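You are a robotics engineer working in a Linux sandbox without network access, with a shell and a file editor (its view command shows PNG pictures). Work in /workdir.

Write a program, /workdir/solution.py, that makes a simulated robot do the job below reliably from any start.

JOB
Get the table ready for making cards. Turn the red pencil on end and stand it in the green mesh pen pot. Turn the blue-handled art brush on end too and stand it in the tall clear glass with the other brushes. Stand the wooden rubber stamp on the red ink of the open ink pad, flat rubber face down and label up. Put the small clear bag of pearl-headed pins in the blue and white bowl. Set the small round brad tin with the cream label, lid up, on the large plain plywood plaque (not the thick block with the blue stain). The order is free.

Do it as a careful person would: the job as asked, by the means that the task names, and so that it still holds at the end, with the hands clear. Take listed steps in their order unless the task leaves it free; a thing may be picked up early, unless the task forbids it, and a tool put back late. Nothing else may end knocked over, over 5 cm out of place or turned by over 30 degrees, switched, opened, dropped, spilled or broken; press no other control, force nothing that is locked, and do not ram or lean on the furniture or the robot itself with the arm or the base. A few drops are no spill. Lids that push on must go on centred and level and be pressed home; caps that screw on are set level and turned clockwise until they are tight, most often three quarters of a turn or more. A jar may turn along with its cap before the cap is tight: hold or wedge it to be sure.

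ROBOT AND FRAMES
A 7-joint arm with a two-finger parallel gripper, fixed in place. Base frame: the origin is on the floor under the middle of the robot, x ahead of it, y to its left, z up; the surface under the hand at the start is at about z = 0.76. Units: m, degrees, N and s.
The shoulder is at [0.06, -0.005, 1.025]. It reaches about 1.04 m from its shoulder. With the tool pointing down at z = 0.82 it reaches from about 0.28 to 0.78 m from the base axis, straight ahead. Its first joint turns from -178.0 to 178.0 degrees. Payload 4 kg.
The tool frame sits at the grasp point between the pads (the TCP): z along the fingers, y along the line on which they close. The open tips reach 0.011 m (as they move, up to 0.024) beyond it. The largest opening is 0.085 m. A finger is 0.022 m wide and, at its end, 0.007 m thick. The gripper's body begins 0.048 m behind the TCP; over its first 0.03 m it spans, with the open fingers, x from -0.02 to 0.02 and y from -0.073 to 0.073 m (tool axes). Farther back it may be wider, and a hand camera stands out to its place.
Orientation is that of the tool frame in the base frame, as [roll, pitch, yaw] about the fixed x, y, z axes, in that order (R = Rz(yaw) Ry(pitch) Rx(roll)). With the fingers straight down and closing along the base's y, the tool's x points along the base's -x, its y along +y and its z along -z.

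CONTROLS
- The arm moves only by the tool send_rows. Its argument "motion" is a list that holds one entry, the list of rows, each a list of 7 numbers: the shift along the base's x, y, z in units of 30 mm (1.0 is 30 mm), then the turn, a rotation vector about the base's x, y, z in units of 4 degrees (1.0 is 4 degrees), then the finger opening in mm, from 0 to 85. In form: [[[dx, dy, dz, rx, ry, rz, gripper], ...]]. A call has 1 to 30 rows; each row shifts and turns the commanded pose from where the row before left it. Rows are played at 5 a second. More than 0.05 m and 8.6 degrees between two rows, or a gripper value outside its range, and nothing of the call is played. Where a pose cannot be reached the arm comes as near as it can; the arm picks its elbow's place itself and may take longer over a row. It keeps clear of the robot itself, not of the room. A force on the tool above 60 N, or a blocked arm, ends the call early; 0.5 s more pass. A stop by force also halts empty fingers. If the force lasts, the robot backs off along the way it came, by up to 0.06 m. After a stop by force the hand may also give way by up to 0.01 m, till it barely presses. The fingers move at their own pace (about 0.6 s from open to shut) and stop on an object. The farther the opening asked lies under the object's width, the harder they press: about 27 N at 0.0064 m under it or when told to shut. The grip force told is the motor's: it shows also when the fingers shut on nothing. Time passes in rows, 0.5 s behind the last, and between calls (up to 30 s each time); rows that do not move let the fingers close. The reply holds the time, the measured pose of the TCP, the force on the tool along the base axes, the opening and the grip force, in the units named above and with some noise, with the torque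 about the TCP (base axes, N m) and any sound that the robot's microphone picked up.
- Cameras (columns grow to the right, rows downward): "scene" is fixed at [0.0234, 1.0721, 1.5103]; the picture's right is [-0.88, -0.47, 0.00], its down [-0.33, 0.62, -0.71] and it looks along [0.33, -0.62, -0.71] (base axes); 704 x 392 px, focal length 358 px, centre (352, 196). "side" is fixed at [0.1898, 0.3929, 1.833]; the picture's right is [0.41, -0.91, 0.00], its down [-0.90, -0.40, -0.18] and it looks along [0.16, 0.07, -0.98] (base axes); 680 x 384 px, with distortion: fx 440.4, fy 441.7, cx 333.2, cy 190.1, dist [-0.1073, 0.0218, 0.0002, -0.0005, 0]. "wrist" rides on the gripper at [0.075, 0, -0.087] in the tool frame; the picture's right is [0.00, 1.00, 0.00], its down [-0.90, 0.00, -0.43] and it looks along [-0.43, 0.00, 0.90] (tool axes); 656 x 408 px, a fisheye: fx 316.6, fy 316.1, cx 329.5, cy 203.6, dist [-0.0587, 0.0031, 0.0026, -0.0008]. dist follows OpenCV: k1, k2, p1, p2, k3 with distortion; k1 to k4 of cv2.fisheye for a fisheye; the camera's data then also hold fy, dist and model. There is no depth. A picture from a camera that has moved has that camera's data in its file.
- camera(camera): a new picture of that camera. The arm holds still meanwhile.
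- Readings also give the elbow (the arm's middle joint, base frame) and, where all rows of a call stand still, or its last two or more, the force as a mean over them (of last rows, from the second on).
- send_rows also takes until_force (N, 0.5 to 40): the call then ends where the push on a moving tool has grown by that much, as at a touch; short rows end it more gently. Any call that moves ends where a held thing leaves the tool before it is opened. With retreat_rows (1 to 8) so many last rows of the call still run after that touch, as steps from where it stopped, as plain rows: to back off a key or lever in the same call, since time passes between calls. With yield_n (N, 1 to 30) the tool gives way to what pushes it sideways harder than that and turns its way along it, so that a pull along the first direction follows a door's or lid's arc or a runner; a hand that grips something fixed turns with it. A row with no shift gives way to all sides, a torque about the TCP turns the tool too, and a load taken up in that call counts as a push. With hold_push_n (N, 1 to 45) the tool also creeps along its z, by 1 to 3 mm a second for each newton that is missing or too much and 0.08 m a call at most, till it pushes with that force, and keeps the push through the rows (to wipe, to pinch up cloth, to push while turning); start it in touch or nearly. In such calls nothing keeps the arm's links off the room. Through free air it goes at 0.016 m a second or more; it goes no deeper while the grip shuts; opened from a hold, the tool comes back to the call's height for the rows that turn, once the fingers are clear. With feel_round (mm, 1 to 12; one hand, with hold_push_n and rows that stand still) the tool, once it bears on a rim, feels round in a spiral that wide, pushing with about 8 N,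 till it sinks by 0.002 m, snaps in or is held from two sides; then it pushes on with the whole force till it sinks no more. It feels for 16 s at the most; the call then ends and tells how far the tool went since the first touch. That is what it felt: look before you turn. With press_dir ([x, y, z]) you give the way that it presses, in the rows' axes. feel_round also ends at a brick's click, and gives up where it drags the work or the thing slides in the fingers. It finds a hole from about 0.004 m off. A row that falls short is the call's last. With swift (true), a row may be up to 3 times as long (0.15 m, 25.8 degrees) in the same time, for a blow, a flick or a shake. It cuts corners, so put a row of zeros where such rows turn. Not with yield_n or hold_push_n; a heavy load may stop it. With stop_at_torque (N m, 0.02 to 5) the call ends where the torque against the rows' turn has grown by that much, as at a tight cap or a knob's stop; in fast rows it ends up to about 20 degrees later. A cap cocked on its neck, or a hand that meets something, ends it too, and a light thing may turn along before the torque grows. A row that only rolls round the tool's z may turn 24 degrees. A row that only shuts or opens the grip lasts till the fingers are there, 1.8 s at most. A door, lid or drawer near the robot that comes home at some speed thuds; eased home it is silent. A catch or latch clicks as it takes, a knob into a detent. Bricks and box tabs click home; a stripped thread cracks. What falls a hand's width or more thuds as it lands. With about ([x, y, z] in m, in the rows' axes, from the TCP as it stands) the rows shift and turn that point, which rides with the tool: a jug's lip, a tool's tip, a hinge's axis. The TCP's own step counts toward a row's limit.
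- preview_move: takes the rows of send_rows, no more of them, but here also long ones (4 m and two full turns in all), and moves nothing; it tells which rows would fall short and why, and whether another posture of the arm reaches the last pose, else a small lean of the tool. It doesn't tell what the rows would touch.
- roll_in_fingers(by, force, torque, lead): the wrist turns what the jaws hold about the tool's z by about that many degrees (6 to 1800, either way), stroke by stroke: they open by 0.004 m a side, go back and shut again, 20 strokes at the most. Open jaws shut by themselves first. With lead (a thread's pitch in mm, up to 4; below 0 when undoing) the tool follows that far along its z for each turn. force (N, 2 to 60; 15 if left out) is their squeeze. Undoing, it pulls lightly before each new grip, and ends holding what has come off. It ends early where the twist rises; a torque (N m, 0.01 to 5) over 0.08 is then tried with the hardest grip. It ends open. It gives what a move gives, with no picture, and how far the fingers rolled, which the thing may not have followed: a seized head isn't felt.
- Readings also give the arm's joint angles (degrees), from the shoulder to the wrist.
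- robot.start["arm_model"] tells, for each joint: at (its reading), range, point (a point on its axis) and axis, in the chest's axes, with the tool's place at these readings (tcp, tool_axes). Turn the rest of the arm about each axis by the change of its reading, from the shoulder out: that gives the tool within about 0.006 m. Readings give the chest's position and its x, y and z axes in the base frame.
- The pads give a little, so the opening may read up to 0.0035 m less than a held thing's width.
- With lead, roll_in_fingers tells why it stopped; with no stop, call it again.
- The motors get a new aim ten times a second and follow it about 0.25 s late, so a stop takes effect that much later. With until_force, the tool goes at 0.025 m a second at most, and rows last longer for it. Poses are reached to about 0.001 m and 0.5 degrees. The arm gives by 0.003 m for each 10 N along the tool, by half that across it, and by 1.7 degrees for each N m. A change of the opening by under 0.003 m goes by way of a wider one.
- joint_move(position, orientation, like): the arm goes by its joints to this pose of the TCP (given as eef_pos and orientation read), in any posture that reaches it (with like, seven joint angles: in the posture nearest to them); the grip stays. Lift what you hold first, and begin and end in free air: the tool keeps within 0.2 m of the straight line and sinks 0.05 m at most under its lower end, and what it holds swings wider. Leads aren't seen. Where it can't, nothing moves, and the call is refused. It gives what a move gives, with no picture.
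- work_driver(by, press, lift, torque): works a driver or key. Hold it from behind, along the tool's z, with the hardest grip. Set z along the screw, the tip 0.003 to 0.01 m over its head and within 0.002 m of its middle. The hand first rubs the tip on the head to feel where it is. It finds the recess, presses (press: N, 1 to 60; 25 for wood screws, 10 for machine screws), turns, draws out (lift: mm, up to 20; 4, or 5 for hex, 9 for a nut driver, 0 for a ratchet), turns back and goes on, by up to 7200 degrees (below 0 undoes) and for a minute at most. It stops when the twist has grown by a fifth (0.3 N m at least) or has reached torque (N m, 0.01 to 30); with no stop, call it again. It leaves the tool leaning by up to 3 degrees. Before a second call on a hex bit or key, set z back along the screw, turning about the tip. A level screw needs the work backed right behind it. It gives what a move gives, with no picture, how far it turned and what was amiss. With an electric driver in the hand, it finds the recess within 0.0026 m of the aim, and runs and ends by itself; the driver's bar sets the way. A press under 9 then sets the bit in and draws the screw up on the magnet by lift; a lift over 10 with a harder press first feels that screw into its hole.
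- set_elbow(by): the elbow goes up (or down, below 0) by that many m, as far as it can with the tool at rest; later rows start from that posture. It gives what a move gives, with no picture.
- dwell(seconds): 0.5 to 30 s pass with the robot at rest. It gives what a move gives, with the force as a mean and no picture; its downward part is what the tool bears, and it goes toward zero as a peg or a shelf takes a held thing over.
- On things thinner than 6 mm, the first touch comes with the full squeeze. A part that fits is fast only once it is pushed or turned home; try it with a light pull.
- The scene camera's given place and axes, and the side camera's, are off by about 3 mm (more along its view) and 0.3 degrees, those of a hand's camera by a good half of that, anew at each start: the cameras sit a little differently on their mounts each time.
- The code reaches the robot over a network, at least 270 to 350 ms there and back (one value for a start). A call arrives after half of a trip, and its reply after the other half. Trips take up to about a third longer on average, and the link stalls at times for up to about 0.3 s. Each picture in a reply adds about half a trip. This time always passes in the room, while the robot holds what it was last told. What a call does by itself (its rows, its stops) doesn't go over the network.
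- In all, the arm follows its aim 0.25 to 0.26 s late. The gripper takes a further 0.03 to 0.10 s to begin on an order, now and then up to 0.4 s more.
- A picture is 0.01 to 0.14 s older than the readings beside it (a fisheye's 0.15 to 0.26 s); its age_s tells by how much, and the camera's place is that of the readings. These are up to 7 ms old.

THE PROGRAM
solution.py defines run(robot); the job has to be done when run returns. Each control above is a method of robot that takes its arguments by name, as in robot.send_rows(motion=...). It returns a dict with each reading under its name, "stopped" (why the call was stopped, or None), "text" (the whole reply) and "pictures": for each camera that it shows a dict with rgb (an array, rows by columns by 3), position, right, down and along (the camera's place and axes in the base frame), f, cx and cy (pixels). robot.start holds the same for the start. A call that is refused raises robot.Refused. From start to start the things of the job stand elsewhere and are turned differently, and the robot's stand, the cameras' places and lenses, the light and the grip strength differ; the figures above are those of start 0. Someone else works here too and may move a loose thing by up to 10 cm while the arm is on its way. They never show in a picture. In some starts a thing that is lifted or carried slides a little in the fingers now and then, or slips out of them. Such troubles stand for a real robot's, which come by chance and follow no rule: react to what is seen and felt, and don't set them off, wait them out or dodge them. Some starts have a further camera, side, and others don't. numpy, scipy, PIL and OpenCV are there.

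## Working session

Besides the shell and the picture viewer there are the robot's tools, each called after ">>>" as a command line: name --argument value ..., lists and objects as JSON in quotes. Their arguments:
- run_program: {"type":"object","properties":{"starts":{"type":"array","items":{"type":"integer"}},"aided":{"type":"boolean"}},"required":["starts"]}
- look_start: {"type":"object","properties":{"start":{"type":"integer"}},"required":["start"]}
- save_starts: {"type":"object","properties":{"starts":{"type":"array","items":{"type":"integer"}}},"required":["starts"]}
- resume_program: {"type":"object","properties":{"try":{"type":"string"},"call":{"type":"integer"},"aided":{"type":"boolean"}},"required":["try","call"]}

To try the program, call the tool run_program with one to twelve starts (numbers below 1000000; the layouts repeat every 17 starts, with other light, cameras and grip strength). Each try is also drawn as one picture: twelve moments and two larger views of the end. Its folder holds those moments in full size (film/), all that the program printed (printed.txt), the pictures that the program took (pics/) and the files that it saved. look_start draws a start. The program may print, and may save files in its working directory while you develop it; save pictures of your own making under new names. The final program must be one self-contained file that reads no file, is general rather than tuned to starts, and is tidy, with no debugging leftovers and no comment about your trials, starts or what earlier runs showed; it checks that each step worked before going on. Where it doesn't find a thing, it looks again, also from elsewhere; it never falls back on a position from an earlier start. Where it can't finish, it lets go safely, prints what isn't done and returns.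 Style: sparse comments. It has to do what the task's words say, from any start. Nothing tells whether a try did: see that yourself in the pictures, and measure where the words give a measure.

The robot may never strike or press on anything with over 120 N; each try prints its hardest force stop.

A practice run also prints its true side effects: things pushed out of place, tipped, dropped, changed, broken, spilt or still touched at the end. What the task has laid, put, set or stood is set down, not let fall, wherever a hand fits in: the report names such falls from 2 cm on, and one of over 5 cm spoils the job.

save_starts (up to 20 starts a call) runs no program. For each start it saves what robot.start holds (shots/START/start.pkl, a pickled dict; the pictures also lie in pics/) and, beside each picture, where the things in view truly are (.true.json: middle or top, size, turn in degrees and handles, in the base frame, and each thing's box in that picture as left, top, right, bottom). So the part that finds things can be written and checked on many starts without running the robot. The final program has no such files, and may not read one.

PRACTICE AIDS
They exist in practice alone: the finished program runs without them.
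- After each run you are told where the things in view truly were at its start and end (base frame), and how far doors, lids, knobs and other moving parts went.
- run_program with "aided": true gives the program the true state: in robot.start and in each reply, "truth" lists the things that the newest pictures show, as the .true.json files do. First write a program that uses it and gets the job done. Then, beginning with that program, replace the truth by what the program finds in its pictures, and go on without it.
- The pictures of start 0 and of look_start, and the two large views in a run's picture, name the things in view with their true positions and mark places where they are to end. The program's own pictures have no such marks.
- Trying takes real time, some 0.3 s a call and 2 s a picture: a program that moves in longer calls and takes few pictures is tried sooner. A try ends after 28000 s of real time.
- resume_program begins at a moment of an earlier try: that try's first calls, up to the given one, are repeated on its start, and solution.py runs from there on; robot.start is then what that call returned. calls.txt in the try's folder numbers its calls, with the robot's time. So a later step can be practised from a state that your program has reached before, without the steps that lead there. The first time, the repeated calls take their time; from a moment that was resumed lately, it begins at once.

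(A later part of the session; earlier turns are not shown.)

```bash
cd /workdir && cat src/b_view.py src/c_things.py src/c_eyes.py
```

```text
# ---------------------------------------------------------------- pictures

def ramp(value, start, end):
    return np.clip((value - start) / (end - start), 0, 1).astype(np.float32)


def blur(image, sigma):
    return cv2.GaussianBlur(image.astype(np.float32), (0, 0), sigma)


def closed(image, size):
    return cv2.morphologyEx(image, cv2.MORPH_CLOSE, cv2.getStructuringElement(cv2.MORPH_ELLIPSE, (size, size)))


class View:
    """A picture of the hand camera: its geometry, and maps from 0 to 1 of what each pixel looks like."""

    def __init__(self, picture, pose, width, held=None):
        self.pose = pose
        self.position = np.array(picture["position"], float)
        self.matrix = np.array([picture["right"], picture["down"], picture["along"]], np.float32)
        self.focal = np.array([picture["f"], picture["fy"]], np.float32)
        self.centre = np.array([picture["cx"], picture["cy"]], np.float32)
        self.bend = np.array([*picture["dist"][::-1], 1], np.float32)
        rgb = blur(np.asarray(picture["rgb"]), 0.6) + 4
        hand = hand_balls(round(min(width, OPEN), 3))
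        lens = np.hypot(*(np.indices(rgb.shape[:2]).T - self.centre[::-1]).T) < 0.99 * self.focal[0]
        hidden = hand[(hand[:, 2] > -0.1) & (hand[:, 0] < 0.03)]
        self.free = lens & ~self.shadow(hidden if held is None else np.vstack([hidden, held]), rgb.shape[:2])
        self.maps = self.classify(rgb / self.white(rgb))
        self.maps["free"] = self.free.astype(np.float32)

    def project(self, points):
        local = (points - self.position).astype(np.float32) @ self.matrix.T
        across = np.hypot(local[..., 0], local[..., 1]) + 1e-9
        angle = np.minimum(np.arctan2(across, local[..., 2]), 1.4)
        bent = angle * np.polyval(self.bend, angle ** 2)
        return local[..., :2] * (bent / across)[..., None] * self.focal + self.centre

    def shadow(self, balls, shape):
        """The pixels behind balls that are given in the tool frame."""
        mask = np.zeros(shape, np.uint8)
        centres = to_base(self.pose, balls[:, :3])
        sizes = self.focal[0] * (balls[:, 3] + 0.0025) / np.linalg.norm(centres - self.position, axis=1)
        for pixel, size in zip(self.project(centres), sizes):
            cv2.circle(mask, tuple(int(c) for c in pixel), int(size + 1), 1, -1)
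        return mask > 0

    def white(self, rgb):
        """The colour that the bare table has, or would have, at each pixel."""
        small, free = rgb[2::4, 2::4], self.free[2::4, 2::4]
        light = small.mean(2)
        tint = small / light[..., None]
        table = free & (light > 0.7 * np.percentile(light[free], 85))
        usual = np.median(small[table], axis=0)
        white = usual
        for slack in (0.09, 0.05):
            near = table & (np.abs(tint - white / white.mean(-1, keepdims=True)).max(2) < slack)
            white = (blur(small * near[..., None], 14) + 0.02 * usual) / (blur(near, 14)[..., None] + 0.02)
        return cv2.resize(white.astype(np.float32), rgb.shape[1::-1])

    @staticmethod
    def classify(colour):
        r, g, b = np.moveaxis(np.log(colour), 2, 0)
        light = colour.mean(2)
        warm, cool = r - g, b - g
        wood = ramp(-cool, 0.1, 0.22) * ramp(warm, 0.02, 0.09) * ramp(warm + cool, 0.12, 0) * ramp(light, 0.22, 0.36)
        line = 1 - light / closed(light, 9)
        spot = 1 - light / closed(light, 25)
        tinge = b - r
        blue, blue_line = ramp(tinge, 0.15, 0.55), ramp(tinge + closed(-tinge, 9), 0.02, 0.15)
        cream, glare = ramp(-tinge, 0.03, 0.12) * ramp(light, 0.5, 0.7), ramp(light, 1.05, 1.2)
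        return {"colour": colour,
                "light": ramp(light, 0, 1.2),
                "red": ramp(warm + np.minimum(cool, 0), 0.08, 0.45),
                "green": ramp(g - np.maximum(r, b), 0.08, 0.35),
                "blue": blue,
                "blue line": blue_line,
                "rim": np.maximum(blue, blue_line * ramp(tinge, -0.03, 0.03)),
                "wood": wood,
                "cream": cream,
                "label": np.maximum(cream, glare),
                "print": np.maximum(ramp(line, 0.03, 0.4), 0.15 * glare),
                "dark": ramp(light, 0.62, 0.35),
                "line": ramp(line, 0.03, 0.4),
                "spot": ramp(spot, 0.1, 0.5),
                "plain": ramp(np.abs(warm) + np.abs(cool), 0.16, 0.08) * ramp(light, 0.5, 0.65) * ramp(line, 0.12, 0.05)}

    def sample(self, kind, pixels):
        return cv2.remap(self.maps[kind], pixels, None, cv2.INTER_LINEAR)

    def worth(self, places):
        """How finely the picture shows each place; 0 for places well outside it."""
        way = places - self.position
        distance = np.linalg.norm(way, axis=1)
        inside = (np.abs(self.project(places) - self.centre) < self.centre + 0.08 * self.focal / distance[:, None]).all(1)
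        return inside * np.abs(way[:, 2]) / distance ** 4


def read(views, kind, points, spots):
    """The mean of a map over a thing's points, and the share of them in sight, for each spot [x, y, z, yaw]."""
    means, shares = [], []
    for part in np.array_split(spots, 1 + len(spots) // 8000):
        world = part[:, None, :3] + points @ np.swapaxes(spin(part[:, 3]), 1, 2)
        total, weight, seen = np.zeros(len(part)), np.full(len(part), 1e-9), np.zeros(world.shape[:2], bool)
        for view in views:
            worth = view.worth(world.mean(1))
            near = worth > 0
            if near.any():
                pixels = view.project(world[near])
                free = view.sample("free", pixels) > 0.99
                total[near] += worth[near] * (free * view.sample(kind, pixels)).sum(1)
                weight[near] += worth[near] * free.sum(1)
                seen[near] |= free
        means.append(total / weight)
        shares.append(seen.mean(1))
    return np.concatenate(means), np.concatenate(shares)


# ---------------------------------------------------------------- the things

HEIGHT = {"stamp": 0.028, "pad": 0.014, "tin": 0.022, "plaque": 0.009, "bag": 0.046, "bowl": 0.06,
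          "brush": 0.01, "glass": 0.15, "pencil": 0.008, "pot": 0.098}
LENGTH = {"brush": 0.225, "pencil": 0.172}
FLOOR = {"pad": 0.014, "plaque": 0.009, "bowl": 0.022, "glass": 0.013, "pot": 0.004}
PLACE = {"stamp": "pad", "tin": "plaque", "bag": "bowl", "brush": "glass", "pencil": "pot"}


def block(length, width, height):
    return np.vstack([sheet(length, width, z) for z in line(0.002, height, 0.01)])


def cup(bottom, top, height):
    return np.vstack([ring(bottom + (top - bottom) * z / height, z) for z in line(0, height, 0.007)])


def rod(name):
    return line([-LENGTH[name] / 2, 0, HEIGHT[name] / 2], [LENGTH[name] / 2, 0, HEIGHT[name] / 2])


# Surface points in each thing's own frame: the origin is under its middle, x runs along its length
# (toward the bristles of the brush and the point of the pencil).
SHAPE = {"stamp": block(0.062, 0.032, 0.028), "pad": block(0.11, 0.072, 0.016), "plaque": block(0.12, 0.08, 0.009),
         "tin": np.vstack([cup(0.034, 0.036, 0.022), cup(0.01, 0.024, 0.022)]),
         "bag": np.vstack([block(0.062, 0.06, 0.012), block(0.062, 0.012, 0.046) + [0, 0.024, 0]]),
         "bowl": np.vstack([ring(r, 0.008 + 0.052 * (r / 0.064) ** 2.6) for r in line(0.008, 0.064, 0.002)]),
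         "glass": cup(0.026, 0.032, 0.15), "pot": cup(0.038, 0.04, 0.098),
         "brush": rod("brush"), "pencil": rod("pencil")}


@dataclass
class Thing:
    name: str
    at: np.ndarray
    yaw: float = 0.0
    score: float = 1.0
    contents: np.ndarray = field(default_factory=lambda: np.zeros((0, 3)))

    def place(self, local):
        return self.at + local @ spin(self.yaw).T

    def points(self):
        return np.vstack([self.place(SHAPE[self.name]), self.at + self.contents])


@dataclass
class Hold:
    """Where a held thing's frame sits in the tool frame."""
    name: str
    at: np.ndarray
    matrix: np.ndarray
    width: float

    @classmethod
    def taking(cls, thing, pose, width):
        return cls(thing.name, to_tool(pose, thing.at), axes(pose).T @ spin(thing.yaw), width)

    def place(self, local):
        return self.at + local @ self.matrix.T

    def balls(self):
        points = SHAPE[self.name]
        points = points[::max(1, len(points) // 60)]
        return np.column_stack([self.place(points), np.full(len(points), 0.005)])

    def pose_for(self, local, place, matrix):
        """The pose that turns the thing to `matrix` and brings its point `local` to `place`."""
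        turn = matrix @ self.matrix.T
        return pose_of(place - turn @ self.place(local), turn)


# ---------------------------------------------------------------- what the things look like

def frame(x, y, z, step=0.008):
    corners = np.array([[x, y, z], [-x, y, z], [-x, -y, z], [x, -y, z], [x, y, z]])
    return np.vstack([line(a, b, step)[:-1] for a, b in zip(corners[:-1], corners[1:])])


def strip(start, end, ys=(0,), step=0.008):
    return np.vstack([line([start, y, 0.004], [end, y, 0.004], step) for y in ys])


def rings(radii, z, count=32):
    return np.vstack([ring(radius, z, count) for radius in radii])


def beads(*which):
    return np.vstack([PEARLS[i] + ring(0.003, 0, 5) for i in which])


PEARLS = np.array([[0.1, -9.2, 5.3], [-13, -8.1, 5.2], [-25.1, 14.8, 12.9], [11.6, -12.3, 5.3], [23.1, -16.9, 4.9],
                   [27.6, -4.1, 5.4], [-23, 24.8, 29.6], [-7.2, 25.1, 31.4], [-16.1, 24.2, 14.2]]) / 1000

# The turns to try, and the cues (map, points, poor mean, good mean). The first cue holds at any turn
# and only narrows the search.
TURNS = {"stamp": range(0, 180, 10), "pad": range(0, 360, 8), "plaque": range(0, 180, 8), "bag": range(0, 360, 8),
         "brush": range(0, 360, 2), "pencil": range(0, 360, 3)}
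CROSSING = np.vstack([ring(0.002, 0.004, 4), ring(0.014, 0.004, 20)])
CUES = {
    "stamp": [("wood", ring(0.011, 0.028, 8), 0.3, 0.5), ("spot", sheet(0.036, 0.008, 0.028, 0.004), 0.2, 0.45),
              ("wood", frame(0.028, 0.013, 0.028), 0.5, 0.75), ("wood", frame(0.044, 0.029, 0.028), 0.55, 0.3),
              ("spot", frame(0.0235, 0.0105, 0.028, 0.004), 0.5, 0.3)],
    "pad": [("red", ring(0.026, 0.014, 12), 0.1, 0.2), ("red", frame(0.045, 0.026, 0.014, 0.02), 0.45, 0.7),
            ("dark", sheet(0.08, 0.04, 0.005, 0.04) + [0, 0.072, 0], 0.05, 0.3),
            ("red", frame(0.06, 0.041, 0.014), 0.4, 0.15), ("dark", frame(0.052, 0.033, 0.014), 0.25, 0.5)],
    "plaque": [("wood", rings((0.038, 0.052), 0.009, 8), 0.15, 0.25), ("wood", frame(0.055, 0.035, 0.009, 0.02), 0.45, 0.7),
               ("wood", frame(0.067, 0.047, 0.009), 0.3, 0.1), ("line", frame(0.052, 0.033, 0.009), 0.16, 0.08)],
    "tin": [("label", ring(0.019, 0.022, 8), 0.15, 0.3), ("label", rings((0.012, 0.02, 0.026), 0.022, 12), 0.25, 0.55),
            ("wood", ring(0.02, 0.022, 16), 0.4, 0.1), ("line", ring(0.02, 0.022), 0.07, 0.03),
            ("print", rings((0.003, 0.008, 0.013), 0.022, 12), 0.04, 0.11), ("red", rings((0.003, 0.01), 0.022, 8), 0.25, 0.1),
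            ("spot", ring(0.0315, 0.022), 0.04, 0.14)],
    "bag": [("spot", rings((0.012, 0.024), 0.008, 7), 0.12, 0.2), ("red", beads(1, 2), 0.1, 0.3),
            ("wood", beads(0), 0.3, 0.65), ("spot", beads(3, 4, 5), 0.25, 0.5), ("spot", beads(6, 7, 8), 0.25, 0.45),
            ("red", beads(3, 4, 5), 0.2, 0.08), ("wood", beads(3, 4, 5), 0.3, 0.1), ("spot", ring(0.05, 0.004), 0.35, 0.18)],
    "bowl": [("rim", ring(0.064, 0.06, 16), 0.1, 0.2), ("rim", ring(0.064, 0.06, 64), 0.14, 0.28),
             ("rim", rings((0.04, 0.05, 0.057), 0.06), 0.1, 0.04), ("dark", ring(0.055, 0.06), 0.6, 0.3)],
    "pot": [("green", ring(0.039, 0.098, 12), 0.2, 0.3), ("green", ring(0.039, 0.098, 48), 0.22, 0.42),
            ("green", ring(0.047, 0.098), 0.55, 0.35), ("green", rings((0.015, 0.03), 0.006, 12), 0.3, 0.6)],
    "glass": [("line", ring(0.0313, 0.15, 16), 0.15, 0.3), ("line", ring(0.0313, 0.15, 64), 0.25, 0.48),
              ("line", rings((0.026, 0.037), 0.15), 0.36, 0.22), ("green", ring(0.0313, 0.15), 0.25, 0.1),
              ("red", np.vstack([rings((0.008, 0.016, 0.022), z, 16) for z in (0.08, 0.11, 0.14)]), -0.06, 0.06)],
    "brush": [("blue", CROSSING, 0.06, 0.12), ("blue", strip(-0.03, 0.048, (-0.002, 0.002), 0.015), 0.3, 0.55),
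              ("blue", strip(-0.104, -0.035, (-0.0015, 0, 0.0015), 0.015), 0.05, 0.25),
              ("blue", strip(-0.1, 0.05, (-0.011, 0.011)), 0.3, 0.12), ("blue", strip(0.06, 0.11), 0.4, 0.15),
              ("wood", strip(0.088, 0.102, step=0.003), 0.05, 0.35)],
    "pencil": [("red", CROSSING, 0.06, 0.12), ("red", strip(0.005, 0.068, (-0.002, 0.002), 0.015), 0.25, 0.5),
               ("red", strip(-0.058, -0.005, (-0.002, 0.002), 0.015), 0.25, 0.5),
               ("red", strip(-0.06, 0.07, (-0.01, 0.01)), 0.3, 0.12), ("red", strip(0.082, 0.1, step=0.003), 0.2, 0.06),
               ("red", strip(-0.073, -0.067, step=0.002), 0.4, 0.15), ("red", strip(-0.084, -0.079, step=0.002), 0.03, 0.2),
               ("red", strip(-0.11, -0.094, step=0.003), 0.3, 0.1)]}

# Edges (map, points on the thing, points just off it) give the exact place.
EDGES = {
    "stamp": [("wood", frame(0.03, 0.015, 0.028, 0.003), frame(0.0325, 0.0175, 0.028, 0.003)),
              ("spot", frame(0.0185, 0.0045, 0.028, 0.001), frame(0.0225, 0.008, 0.028, 0.001))],
    "pad": [("red", frame(0.05, 0.031, 0.014, 0.004), frame(0.0535, 0.0345, 0.014, 0.004)),
            ("dark", frame(0.0515, 0.0325, 0.014, 0.004), frame(0.0555, 0.0365, 0.014, 0.004))],
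    "plaque": [("wood", frame(0.0588, 0.0388, 0.009, 0.004), frame(0.0615, 0.0415, 0.009, 0.004))],
    "tin": [("light", ring(0.0267, 0.022, 64), ring(0.0295, 0.022, 64)), ("cream", ring(0.0267, 0.022, 64), ring(0.0295, 0.022, 64))],
    "bag": [("spot", beads(*range(9)), ring(0.046, 0.004)), ("red", beads(1, 2), beads(0)), ("wood", beads(0), beads(1, 3))],
    "bowl": [("blue line", ring(0.064, 0.06, 96), ring(0.061, 0.06, 96))],
    "pot": [("green", ring(0.039, 0.098, 64), ring(0.0425, 0.098, 64)), ("line", ring(0.039, 0.098, 64), rings((0.035, 0.043), 0.098))],
    "glass": [("line", ring(0.0313, 0.15, 96), rings((0.0283, 0.0343), 0.15, 48))],
    "brush": [("blue", strip(-0.105, 0.05, (-0.002, 0, 0.002), 0.004), strip(-0.105, 0.05, (-0.006, -0.004, 0.004, 0.006))),
              ("blue", strip(0.047, 0.052, step=0.001), strip(0.054, 0.059, step=0.001)),
              ("wood", strip(0.085, 0.09, step=0.001), strip(0.078, 0.083, step=0.001))],
    "pencil": [("red", strip(-0.06, 0.07, (-0.003, 0, 0.003), 0.004), strip(-0.06, 0.07, (-0.007, -0.005, 0.005, 0.007))),
               ("red", strip(-0.061, -0.056, step=0.001), strip(-0.069, -0.064, step=0.001)),
               ("red", strip(0.066, 0.071, step=0.001), strip(0.074, 0.079, step=0.001))]}
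FOUND = 0.3


def cue_value(views, cue, spots, unseen=0.5):
    kind, points, poor, good = cue
    mean, share = read(views, kind, points, spots)
    trust = ramp(share, 0.05, 0.3)
    return trust * (0.02 + 0.98 * ramp(mean, poor, good)) + (1 - trust) * unseen


def likeness(views, name, spots):
    return np.prod([cue_value(views, cue, spots) for cue in CUES[name][1:]], axis=0)


def fitted(views, name, spot):
    """Moves a spot, in ever finer steps, to where the thing's edges lie best on the pictures."""
    turn = np.degrees(1 / np.linalg.norm(SHAPE[name][:, :2], axis=1).max())
    moves = np.array(list(product((0, -1, 1), (0, -1, 1), (0,), (0, -turn, turn) if name in TURNS else (0,))))
    for step in (0.003, 0.002, 0.002, 0.001, 0.001, 0.001, 0.0005, 0.0005, 0.00025):
        spots = spot + step * moves
        sharp = 0
        for kind, on, off in EDGES[name]:
            (inside, share), (outside, other) = read(views, kind, on, spots), read(views, kind, off, spots)
            sharp = sharp + (inside - outside) * (min(share.min(), other.min()) > 0.1)
        spot = spots[np.argmax(sharp)]
    return spot


def search(views, name, low, high, z=TABLE, EXCL=None):
    """The best match for a thing between two corners on the table, or None."""
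    x, y = np.meshgrid(np.arange(low[0], high[0], 0.003), np.arange(low[1], high[1], 0.003))
    spots = np.column_stack([x.ravel(), y.ravel(), np.full(x.size, z), np.zeros(x.size)])
    if EXCL is not None: spots = spots[np.linalg.norm(spots[:, :2] - EXCL, axis=1) > .02]
    first, *others = CUES[name]
    turns = np.array(TURNS.get(name, [0]))
    spots = np.repeat(spots[cue_value(views, first, spots, unseen=0.0) > 0.1], len(turns), axis=0)
    spots[:, 3], values = np.resize(turns, len(spots)), 1.0
    for cue in others:
        if not len(spots):
            return None
        values = values * cue_value(views, cue, spots)
        spots, values = spots[values > 0.025], values[values > 0.025]
    best = None
    for _ in range(4):
        if not len(spots):
            break
        start = spots[np.argmax(values)]
        spot = fitted(views, name, start)
        score = likeness(views, name, spot[None])[0]
        if (best is None or score > best.score) and (EXCL is None or np.linalg.norm(spot[:2] - EXCL) > .012):
            best = Thing(name, spot[:3], spot[3], score)
        apart = (np.linalg.norm(spots[:, :2] - start[:2], axis=1) > 0.012) | (np.abs(wrap(spots[:, 3] - start[3])) > 30)
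        spots, values = spots[apart], values[apart]
    return best
```

```bash
cd /workdir && cat src/d_pilot.py src/e_plan.py
```

```text
# ---------------------------------------------------------------- moving

class Pilot:
    """Moves the hand and keeps the latest readings."""

    def __init__(self, robot):
        self.robot = robot
        self.arm = Arm(robot.start)
        self.aim = OPEN
        self.note(robot.start)

    def note(self, reply):
        if "eef_pos" in reply:
            matrix = Rotation.from_euler("xyz", reply["orientation"], degrees=True).as_matrix()
            self.pose = pose_of(reply["eef_pos"], matrix)
            self.width = reply["grip_width"]
            self.force = np.array(reply["ft_force"])
            self.q = np.radians(reply["joint angles"])
        return reply.get("stopped")

    def rows(self, poses):
        poses = np.vstack([self.pose, poses])
        matrices = axes(poses)
        turns = Rotation.from_matrix(matrices[1:] @ np.swapaxes(matrices[:-1], 1, 2)).as_rotvec(degrees=True)
        return np.column_stack([np.diff(poses[:, :3], axis=0) / 0.03, turns / 4,
                                np.full(len(turns), 1000 * self.aim)]).tolist()

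    def play(self, poses, **options):
        """Follows the poses; returns why it stopped early, if it did."""
        for part in np.array_split(poses, -(-len(poses) // 30)):
            reply = self.robot.send_rows(motion=[self.rows(part)], **options)
            stopped = self.note(reply)
            if stopped:
                return stopped
            if "out of reach" in reply["text"] or np.linalg.norm(self.pose[:3] - part[-1, :3]) > 0.02:
                print('DBG', len(part), part[-1].round(4), self.pose.round(4), reply['text'])
                raise FellShort("the arm fell short")
        return None

    def near(self, goal):
        goal = np.array(goal, float)
        goal[3] = self.pose[3] + wrap(goal[3] - self.pose[3])
        return goal

    def follow(self, poses):
        stopped = self.play(poses)
        if stopped:
            raise Trouble(f"a move was stopped ({stopped})")

    def move(self, *goals, step=0.03, turn=6.0):
        self.follow(sampled([self.pose] + [self.near(goal) for goal in goals], step, turn))

    def feel(self, goal, force=4.0, step=0.004):
        """Moves toward the goal until something is touched, and tells whether it was."""
        return self.play(sampled([self.pose, self.near(goal)], step, 3.0), until_force=force)

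    def fingers(self, width, rows=1):
        aims = np.linspace(self.width, width, rows + 1)[1:]
        self.aim = width
        self.note(self.robot.send_rows(motion=[[[0, 0, 0, 0, 0, 0, 1000 * min(w, OPEN)] for w in aims]]))

    def reaches(self, waypoints):
        poses = sampled([self.pose] + list(waypoints), 0.12, 25.0)
        try:
            return "fall short" not in self.robot.preview_move(motion=[self.rows(poses)])["text"]
        except self.robot.Refused:
            return False

    def jump(self, pose, q):
        orientation = Rotation.from_matrix(axes(pose)).as_euler("xyz", degrees=True)
        try:
            stopped = self.note(self.robot.joint_move(position=pose[:3].tolist(), orientation=orientation.tolist(),
                                                      like=np.degrees(q).tolist()))
        except self.robot.Refused as refusal:
            print('DBG refused', refusal)
            return False
        if stopped:
            raise Trouble(f"a move was stopped ({stopped})")
        return True


# ---------------------------------------------------------------- choosing grips and ways to set down

GRIP_STATION = {"brush": 0.064, "pencil": 0.054}


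@dataclass
class Option:
    """A chain of poses that leads from free air to a grip or a release."""
    poses: np.ndarray
    opening: float
    cost: float
    width: float = 0.0


def above(pose, back=0.045, up=0.045):
    return shifted(pose, up * UP - back * axes(pose)[:, 2])


def grip_at(point, head, tilt, width, opening, cost):
    """A grip whose lowest finger corner comes to the height of `point`, with the pads astride it."""
    t = np.radians(tilt)
    if width < 0.02:
        local = np.array([-0.011 * min(1, tilt / 20), 0, tip_reach(width)])
        rise = 0.011 * np.sin(t) * (1 - min(1, tilt / 20))
    else:
        local = np.array([-0.004 * np.sin(t), 0, tip_reach(width) - 0.009])
        rise = 0.009 * np.cos(t) + (0.011 - 0.004 * np.sin(t)) * np.sin(t)
    pose = pose_with(local, point + rise * UP, head, tilt)
    return Option(np.array([above(pose), above(pose, 0.015, 0.015), pose]), opening, cost, width)


def grips(thing, flat=False):
    """The ways to take a thing; `flat` ones only serve to lay it down elsewhere."""
    name, at, yaw = thing.name, thing.at, thing.yaw
    tilts = (0, 8, 15, 22, 30, 38, 46)
    if name == "stamp":
        return [grip_at(at + 0.007 * UP, yaw + 90 * k, tilt, *((0.062, OPEN) if k % 2 else (0.032, 0.058)),
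                        0.5 * (k % 2) + abs(tilt - 15) / 40) for k in range(4) for tilt in tilts]
    if name == "tin":
        return [grip_at(at + 0.005 * UP, outward(at) + turn, tilt, 0.071, OPEN, abs(turn) / 60 + abs(tilt - 15) / 40)
                for turn in range(-90, 91, 15) for tilt in tilts]
    if name == "bag":
        ends, slope = thing.place(np.array([[0, 0.013, 0.01], [0, 0.008, 0.003]]))
        return [grip_at(ends, yaw + 90 * k, tilt, 0.06, OPEN, abs(tilt - 15) / 40) if k % 2 else
                grip_at(slope, yaw + 90 * k, tilt, 0.043, 0.078, 3 + abs(tilt - 15) / 40)
                for k in range(4) for tilt in tilts]
    if flat:
        return [grip_at(thing.place(np.array([station, 0, 0.001])), yaw + turn, tilt, 0.008, 0.03,
                        20 * abs(station - 0.01) + tilt / 30)
                for station in (-0.035, -0.01, 0.01, 0.035) for turn in (0, 180) for tilt in (0, 20, 35)]
    ends, best = ((1,), 55) if name == "brush" else ((1, -1), 48)
    return [grip_at(thing.place(np.array([end * GRIP_STATION[name], 0, 0.001])), yaw + 90 + 90 * end, best + more,
                    0.008, 0.03, abs(more) / 10 + 0.2 * (end > 0)) for end in ends for more in (-6, -3, 0, 4)]


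def upright(ahead, lean, top):
    """A rod's frame: on end with its end `top` up, leaning by the level vector `lean` (radians)."""
    x = top * unit(UP + lean)
    y = unit(np.cross(x, level(ahead)))
    return np.column_stack([x, y, np.cross(x, y)])


def top_end(hold):
    return 1.0 if hold.matrix[0, 0] + hold.matrix[2, 0] < 0 else -1.0


def foot_of(hold):
    return np.array([-top_end(hold) * LENGTH[hold.name] / 2, 0, HEIGHT[hold.name] / 2])


def free_side(glass):
    """The level direction in which the mouth of the glass is farthest from the brushes in it."""
    standing = glass.contents[glass.contents[:, 2] > 0.13]
    if not len(standing):
        return -level(outward(glass.at))
    sides = level(np.arange(0, 360, 10.0))
    gaps = np.linalg.norm(0.018 * sides[:, None, :2] - standing[:, :2], axis=2)
    return sides[np.argmax(gaps.min(1) + 0.3 * gaps.mean(1))]


def standings(hold, holder):
    """The ways to stand a held rod in its holder, where it ends leaning lightly toward the rim."""
    top, foot, options = top_end(hold), foot_of(hold), []
    glass = holder.name == "glass"
    free = free_side(holder)
    for turn in range(-126, 127, 12):
        ahead = outward(holder.at) + turn
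        side, offset, lean = (free, 0.006, 0.09) if glass else (level(ahead), 0.009, 0.17)
        spot = holder.at + offset * side
        mouth = hold.pose_for(foot, spot + (HEIGHT[holder.name] + 0.02) * UP, upright(ahead, 0 * side, top))
        down = hold.pose_for(foot, spot + FLOOR[holder.name] * UP, upright(ahead, lean * side, top))
        entries = [0.1 * UP, *(0.05 * level(ahead + np.array([180, 90, -90])))] if glass else [0.01 * UP]
        for entry in entries:
            porch = shifted(mouth, entry)
            gate = shifted(porch, -(0.06 if glass else 0.04) * level(ahead))
            options.append(Option(np.array([gate, porch, mouth, shifted(mouth, -0.05 * UP), down]),
                                  hold.width + 0.012, abs(turn) / 120 + 3 * entry[2]))
    return options


def settings(hold, spot, yaws, cost=0.0, tips=(0,)):
    """The ways to set a held thing down level at a spot, or tipped by a few degrees about the jaws' line."""
    options = []
    for yaw in yaws:
        for tip in tips:
            pose = hold.pose_for(np.zeros(3), spot, spin(yaw))
            pose = pose_with(hold.at, spot + abs(tip) * 0.0004 * UP, pose[3], pose[4] + tip, pose[5])
            options.append(Option(np.array([above(pose, 0.02, 0.06), above(pose, 0.003, 0.02), pose]),
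                                  min(OPEN, hold.width + 0.016),
                                  cost + abs(tip) / 20 + abs(wrap(pose[3] - outward(spot))) / 120))
    return options


def placings(hold, target):
    if hold.name in LENGTH:
        return standings(hold, target)
    spot = target.at + FLOOR[target.name] * UP
    if hold.name == "stamp":
        return [option for skew in (0, -6, 6, -12, 12)
                for option in settings(hold, spot, target.yaw + skew + np.array([0, 180]), abs(skew) / 8)]
    ahead = outward(spot) - bearing(hold.matrix[0])
    return settings(hold, spot, ahead + np.arange(-75, 76, 15), tips=(0, -12, 12, 24) if hold.name == "bag" else (0,))
```

```bash
cd /workdir && cat src/f_job.py src/x_truth_eyes.py build_aided.sh
```

```text
# ---------------------------------------------------------------- the job

def viewpoint(camera, head, tilt=28.0):
    return pose_with(CAMERA, np.array(camera, float), head, tilt)


SURVEY = [viewpoint((x, y, 1.22), head) for x, y, head in (
    (0.33, 0.62, 90), (0.38, 0.34, 90), (0.4, 0.06, 90), (0.42, -0.2, 70), (0.62, 0.0, 20), (0.56, 0.36, 40))]


class Job:
    def __init__(self, robot):
        self.pilot = Pilot(robot)
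        self.eyes = Eyes(robot, self.pilot)
        self.things = {}
        self.hold = None
        self.far = 0.6

    # -- getting about

    def obstacles(self, *but):
        points = [thing.points() for name, thing in self.things.items() if name not in but]
        return cKDTree(np.vstack(points + [np.zeros((1, 3))]))

    def room(self):
        hold = self.hold
        balls = np.vstack([hand_balls(hold.width), hold.balls()]) if hold else hand_balls(self.pilot.aim)
        return Room(balls, self.obstacles(hold and hold.name), self.far)

    def go_straight(self, goal, then):
        pilot = self.pilot
        routes = self.room().routes(pilot.pose, pilot.near(goal))
        if not routes:
            return False
        wholes = [route + [np.r_[p[:3], route[-1][3] + wrap(p[3] - route[-1][3]), p[4:]] for p in then] for route in routes]
        asked = Counter()
        for i in np.argsort(pilot.arm.room_along(pilot.q, wholes) < 0, kind="stable"):
            way = round(routes[i][-1][3])
            asked[way] += 1
            if asked[way] <= 3 and pilot.reaches(wholes[i][1:]):
                pilot.follow(sampled(routes[i], *((0.03, 6.0) if self.hold else (0.045, 8.0))))
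                return True
        return False

    def go_by_swing(self, goal, then):
        pilot = self.pilot
        for leave, legs in islice(self.room().swings(pilot.arm, pilot.pose, pilot.q, goal, then), 6):
            if pilot.reaches([pilot.near(leave)]):
                pilot.move(leave)
                if pilot.jump(*legs[0]):
                    if not all(pilot.jump(*leg) for leg in legs[1:]):
                        raise FellShort("a change of posture was refused")
                    pilot.move(goal)
                    return True
                if np.linalg.norm(pilot.pose[:3] - leave[:3]) > 0.01:
                    break
        return False

    def reach(self, options):
        """Goes clear of all known things to the start of the best option that the arm gets to; returns that option."""
        choices = []
        for option in options:
            if option.cost < options[0].cost + 3 and all(
                    np.abs(wrap(option.poses[0, 3:] - other.poses[0, 3:])).max() > 20 for other in choices):
                choices.append(option)
        for _ in range(3):
            with suppress(FellShort):
                for go, option in product((self.go_straight, self.go_by_swing), choices[:4]):
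                    if go(option.poses[0], option.poses[1:]):
                        return option
        raise Trouble("the arm finds no clear way there")

    def travel(self, *poses):
        self.reach([Option(np.array(poses), OPEN, 0.0)])

    def rate(self, options, name, target=None, hold=None):
        """Keeps the options that are in reach and leave the hand room, the best first."""
        arm = self.pilot.arm
        _, postures, rooms = arm.postures(np.swapaxes([option.poses for option in options], 0, 1))
        others = self.obstacles(name, target)
        own = cKDTree(self.things[target].points()) if target in ("bowl", "glass", "pot") else None
        kept = []
        for option, room, forearm in zip(options, rooms, arm.forearm(postures)):
            if room < 3:
                continue
            balls = hand_balls(option.opening)
            gap = min(clearance(option.poses, balls, others).min(), others.query(forearm)[0].min() - 0.06)
            close = clearance(sampled(option.poses, 0.03), balls, own).min() if own else 1.0
            if name in LENGTH and hold:
                way_in = sampled(option.poses[:3], 0.01)
                gap = min(gap, clearance(way_in, hold.balls(), own).min(), clearance(option.poses[:1], hold.balls(), others)[0])
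            if gap < 0.003 or close < -0.006:
                continue
            beyond = max(0, to_base(option.poses[-1], balls[:, :3])[:, 0].max() - self.far)
            cost = max(0, 15 - room) / 6 + 100 * max(0, 0.025 - gap) + 200 * max(0, 0.015 - close) + 10 * beyond
            kept.append(replace(option, cost=option.cost + cost))
        return sorted(kept, key=lambda option: option.cost)

    def ways_to_place(self, hold):
        target = self.things[PLACE[hold.name]]
        return self.rate(placings(hold, target), hold.name, target.name, hold)

    def best_grip(self, thing):
        """The grip that serves best both for taking the thing and for bringing it to its place."""
        best, tried = None, set()
        for grip in self.rate(grips(thing), thing.name):
            if best and grip.cost > best.cost:
                break
            kind = (round(grip.poses[-1, 4]), grip.width)
            if kind in tried:
                continue
            tried.add(kind)
            ways = self.ways_to_place(Hold.taking(thing, grip.poses[-1], grip.width))
            if ways and (best is None or grip.cost + ways[0].cost < best.cost):
                best = replace(grip, cost=grip.cost + ways[0].cost)
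        return best

    # -- looking

    def survey(self):
        self.pilot.aim = OPEN
        views = []
        for pose in SURVEY:
            self.travel(pose)
            views.append(self.eyes.look())
        self.things = self.eyes.find_all(views)
        self.far = max(self.far, *(thing.at[0] for thing in self.things.values()))

    def refresh(self, name, *views):
        found = self.eyes.locate(self.things[name], views or [self.eyes.look()])
        if found is None:
            raise Trouble(f"the {name} is not where it was")
        moved = np.linalg.norm(found.at - self.things[name].at)
        self.things[name] = found
        return moved

    def inspect(self, name):
        thing = self.things[name]
        self.pilot.aim = self.pilot.aim if self.hold else OPEN
        height = TABLE + (0.42 if name == "glass" else 0.26)
        options = []
        near = np.linalg.norm(thing.at[:2] - SHOULDER[:2]) < 0.4
        for back, tilt in ((-0.02, 15) if near else (0.02, 28), (0.07, 38), (0.13, 48)):
            for turn in (0, -35, 35):
                for more in (0, 0.07, 0.14):
                    head = outward(thing.at) + turn
                    pose = viewpoint(np.r_[(thing.at - back * level(head))[:2], height + more], head, tilt)
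                    options.append(Option(pose[None], self.pilot.aim, 8 * abs(back) + abs(turn) / 60 + 10 * more))
        options = self.rate(options, None)
        if not options:
            raise Trouble(f"no place to look at the {name} from")
        self.reach(options)
        self.refresh(name)

    def study_glass(self):
        views = []
        glass = self.things["glass"]
        head = outward(glass.at)
        for back, aside in ((0.03, -0.1), (0.15, 0.0), (0.03, 0.1)):
            camera = glass.at - back * level(head) + aside * level(head + 90) + 0.45 * UP
            self.travel(viewpoint(camera, head, 38))
            views.append(self.eyes.look())
        self.refresh("glass", *views)

    # -- taking and setting down

    def take(self, name, grip):
        pilot, before = self.pilot, self.things[name]
        pilot.aim = OPEN if grip.opening > 0.04 else 0.06
        self.reach([grip])
        if self.refresh(name) > 0.015:
            raise Trouble(f"the {name} has been moved")
        thing = self.things[name]
        held = Hold.taking(before, grip.poses[-1], grip.width)
        pose = held.pose_for(np.zeros(3), thing.at, spin(thing.yaw))
        pilot.aim = grip.opening
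        pilot.move(above(pose, 0.015, 0.015), step=0.02)
        if name in LENGTH:
            pilot.feel(shifted(pose, 0.003 * UP), 6.0)
            touched = pilot.feel(shifted(pose, -0.006 * UP), 3.0, 0.0012)
            print('touch', name, bool(touched), (pilot.pose - pose).round(4), pilot.force)
            pilot.move(shifted(pilot.pose, 0.0008 * UP))
        elif pilot.feel(pose, 6.0):
            raise Trouble(f"the fingers met something over the {name}")
        self.eyes.look()
        pilot.fingers(0.0, 4)
        print('width', name, pilot.width, pilot.force, 'tilt', pilot.pose[4])
        if abs(pilot.width - grip.width) > (0.005 if name != "bag" else 0.02):
            raise Trouble(f"the fingers missed the {name}")
        self.hold = Hold.taking(thing, pilot.pose, grip.width)
        self.hold.at[1] = held.at[1]
        pilot.move(shifted(pilot.pose, 0.012 * UP), step=0.006)
        pilot.move(shifted(pilot.pose, 0.04 * UP), step=0.015)
        self.eyes.look()

    def release(self, option):
        pilot, hold = self.pilot, self.hold
        pilot.fingers(option.opening, 4)
        self.hold = None
        matrix = axes(pilot.pose) @ hold.matrix
        self.things[hold.name] = Thing(hold.name, to_base(pilot.pose, hold.at[None])[0], bearing(matrix[:, 0]))

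    def set_down(self, option):
        pilot = self.pilot
        pilot.move(option.poses[1], step=0.015)
        touched = pilot.feel(shifted(option.poses[2], 0.004 * UP), 4.0) or pilot.feel(shifted(option.poses[2], -0.012 * UP), 3.0, 0.0012)
        print('set', self.hold.name, bool(touched), (pilot.pose - pilot.near(option.poses[2])).round(4), pilot.force)
        self.eyes.look()
        self.release(option)
        pilot.move(above(pilot.pose, 0.01, 0.02), above(pilot.pose, 0.04, 0.07), step=0.015)

    def stand(self, option):
        pilot, hold = self.pilot, self.hold
        holder = self.things[PLACE[hold.name]]
        pilot.move(*option.poses[1:3], step=0.015)
        self.eyes.look()
        if pilot.feel(option.poses[3], 3.0):
            raise Trouble(f"the {hold.name} met something at the mouth of the {holder.name}")
        self.eyes.look()
        touched = pilot.feel(shifted(option.poses[4], 0.008 * UP), 3.0) or pilot.feel(shifted(option.poses[4], -0.012 * UP), 2.5, 0.0012)
        print('stand', hold.name, bool(touched), (pilot.pose - pilot.near(option.poses[4])).round(4), pilot.force)
        self.eyes.look(); self.eyes.robot.camera(camera='scene')
        body = to_base(pilot.pose, hold.place(SHAPE[hold.name]))
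        self.release(option)
        pilot.move(above(pilot.pose, 0.03, 0.0), above(pilot.pose, 0.07, 0.03), step=0.012)
        del self.things[hold.name]
        holder.contents = np.vstack([holder.contents, body - holder.at])

    def deliver(self, name):
        target = PLACE[name]
        for again in range(3):
            ways = self.ways_to_place(self.hold)
            if not ways:
                raise Trouble(f"no way to bring the {name} to the {target}")
            way = self.reach(ways)
            if self.refresh(target) < 0.004:
                break
        print('way', way.poses[-1].round(3), round(way.cost, 2), np.degrees(self.pilot.q).round())
        (self.stand if name in LENGTH else self.set_down)(way)
        self.eyes.look()

    def shift(self, name, limit):
        """Lays a thing down on a free spot where a better grip than `limit` can be had."""
        thing, others = self.things[name], self.obstacles(name)
        spots = []
        for dx, dy in product(np.arange(-0.24, 0.25, 0.06), repeat=2):
            for turn in range(-180, 180, 30):
                moved = replace(thing, at=thing.at + [dx, dy, 0], yaw=thing.yaw + turn)
                if self.eyes.bare(moved) and others.query(moved.points())[0].min() > 0.03:
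                    spots.append((4 * np.hypot(dx, dy) + abs(turn) / 200, moved))
        firsts = self.rate(grips(thing, flat=True), name)[:4]
        for _, moved in sorted(spots, key=lambda spot: spot[0])[:150]:
            good = [grip for grip in self.rate(grips(moved), name) if grip.cost < 0.8]
            if not good:
                continue
            for first in firsts:
                ways = self.rate(settings(Hold.taking(thing, first.poses[-1], first.width), moved.at, [moved.yaw]), name)
                second = ways and ways[0].cost < 2.5 and self.best_grip(moved)
                if second and second.cost < limit:
                    self.take(name, first)
                    way = settings(self.hold, moved.at, [moved.yaw])[0]
                    self.reach([way])
                    self.set_down(way)
                    return True
        return False

    def do(self, name):
        if name == "brush":
            self.study_glass()
        self.inspect(name)
        grip = self.best_grip(self.things[name])
        fair = 5.5 if name == "bag" else 4.0
        if (grip is None or grip.cost > fair) and self.shift(name, grip.cost - 1 if grip else np.inf):
            print('shift', name, grip and grip.cost)
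            self.inspect(name)
            grip = self.best_grip(self.things[name])
        if grip is None:
            raise Trouble(f"no grip on the {name}")
        print('grip', name, grip.poses[-1].round(3), round(grip.cost, 2))
        self.take(name, grip)
        self.deliver(name)


def run(robot):
    job = Job(robot)
    job.eyes.job = job
    job.survey()
    for name in PLACE:
        for attempt in range(3):
            try:
                job.do(name)
                break
            except Trouble as trouble:
                print(f"{name}: {trouble}")
                job.eyes.look(); robot.camera(camera='scene')
                job.pilot.fingers(OPEN)
                job.hold = None
                job.pilot.move(shifted(job.pilot.pose, 0.08 * UP))
                job.eyes.look()
                job.eyes.update(job.things)
    job.survey()


import json, sys
np.set_printoptions(suppress=True, linewidth=200)
NAMES = {"rubber stamp": "stamp", "ink pad": "pad", "round brad tin": "tin", "plywood plaque": "plaque", "bag of pearl pins": "bag",
         "cereal bowl": "bowl", "art brush": "brush", "tall glass": "glass", "pencil": "pencil", "pen pot": "pot"}
class Eyes:
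    def __init__(self, robot, pilot):
        self.robot, self.pilot, self.known, self.log, self.others = robot, pilot, {}, [], {}
        self.learn(robot.start['truth'])
    def learn(self, truth):
        for t in truth:
            n = NAMES.get(t['name'])
            if not n or (n == 'pad' and 'top' not in t): continue
            c = np.array(t.get('centre', t.get('top')))
            if n == 'brush' and t['tilt'] > 60 and c[2] > .85:
                lean = np.radians(abs(90 - t['tilt'])); d = np.sin(lean) * level(t['yaw']) + np.cos(lean) * UP
                if len(self.others) < 3: self.others.setdefault(t['tilt'], line(c - .1125 * d, c + .1125 * d) - self.known['glass'].at) if 'glass' in self.known else None
                continue
            self.known[n] = Thing(n, np.r_[c[:2], TABLE], t['yaw'])
    def look(self):
        r = self.robot.camera(camera='wrist')
        self.learn(r['truth'])
        pic = r['pictures']['wrist']
        h = self.job.hold
        for t in r['truth']:
            if h and NAMES.get(t['name']) == h.name and 'centre' in t:
                d = to_tool(self.pilot.pose, np.array(t['centre'])) - h.place(np.array([0, 0, HEIGHT[h.name] / 2]))
                if .0045 < np.linalg.norm(d) < .06 and not (h.name == 'brush' and np.linalg.norm(d) > .02): print('SLIDE', len(self.log), h.name, d.round(4), t['tilt'], self.pilot.width)
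        self.log.append(dict(position=np.array(pic['position']).tolist(), pose=self.pilot.pose.tolist(), width=self.pilot.width, truth=r['truth'], hold=h and dict(name=h.name, at=h.at.tolist(), matrix=h.matrix.tolist()), tag=sys._getframe(1).f_code.co_name + '/' + sys._getframe(2).f_code.co_name, pic={k: np.array(v).tolist() for k, v in pic.items() if k != 'rgb'}))
        json.dump(self.log, open('views.json', 'w'))
        return View(pic, self.pilot.pose, self.pilot.width)
    def get(self, n):
        t = replace(self.known[n])
        if n == 'glass' and self.others: t.contents = np.vstack(list(self.others.values()))
        return t
    def find_all(self, views): return {n: self.get(n) for n in self.known}
    def update(self, things):
        for n in things: things[n] = replace(self.get(n), contents=things[n].contents)
    def locate(self, thing, views): return self.get(thing.name)
    def bare(self, thing):
        if not hasattr(self, 'x0'): self.x0 = min(self.known['pad'].at[0], self.known['glass'].at[0] + .1) - .42
        p = thing.points()
        return p[:, 0].min() > max(self.x0, .3) and p[:, 0].max() < self.x0 + .3 and p[:, 1].min() > -.15
cat src/a_geometry.py src/b_view.py src/c_things.py src/x_truth_eyes.py src/d_pilot.py src/e_plan.py src/f_job.py > solution.py; python3 -c "import solution"; date
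```

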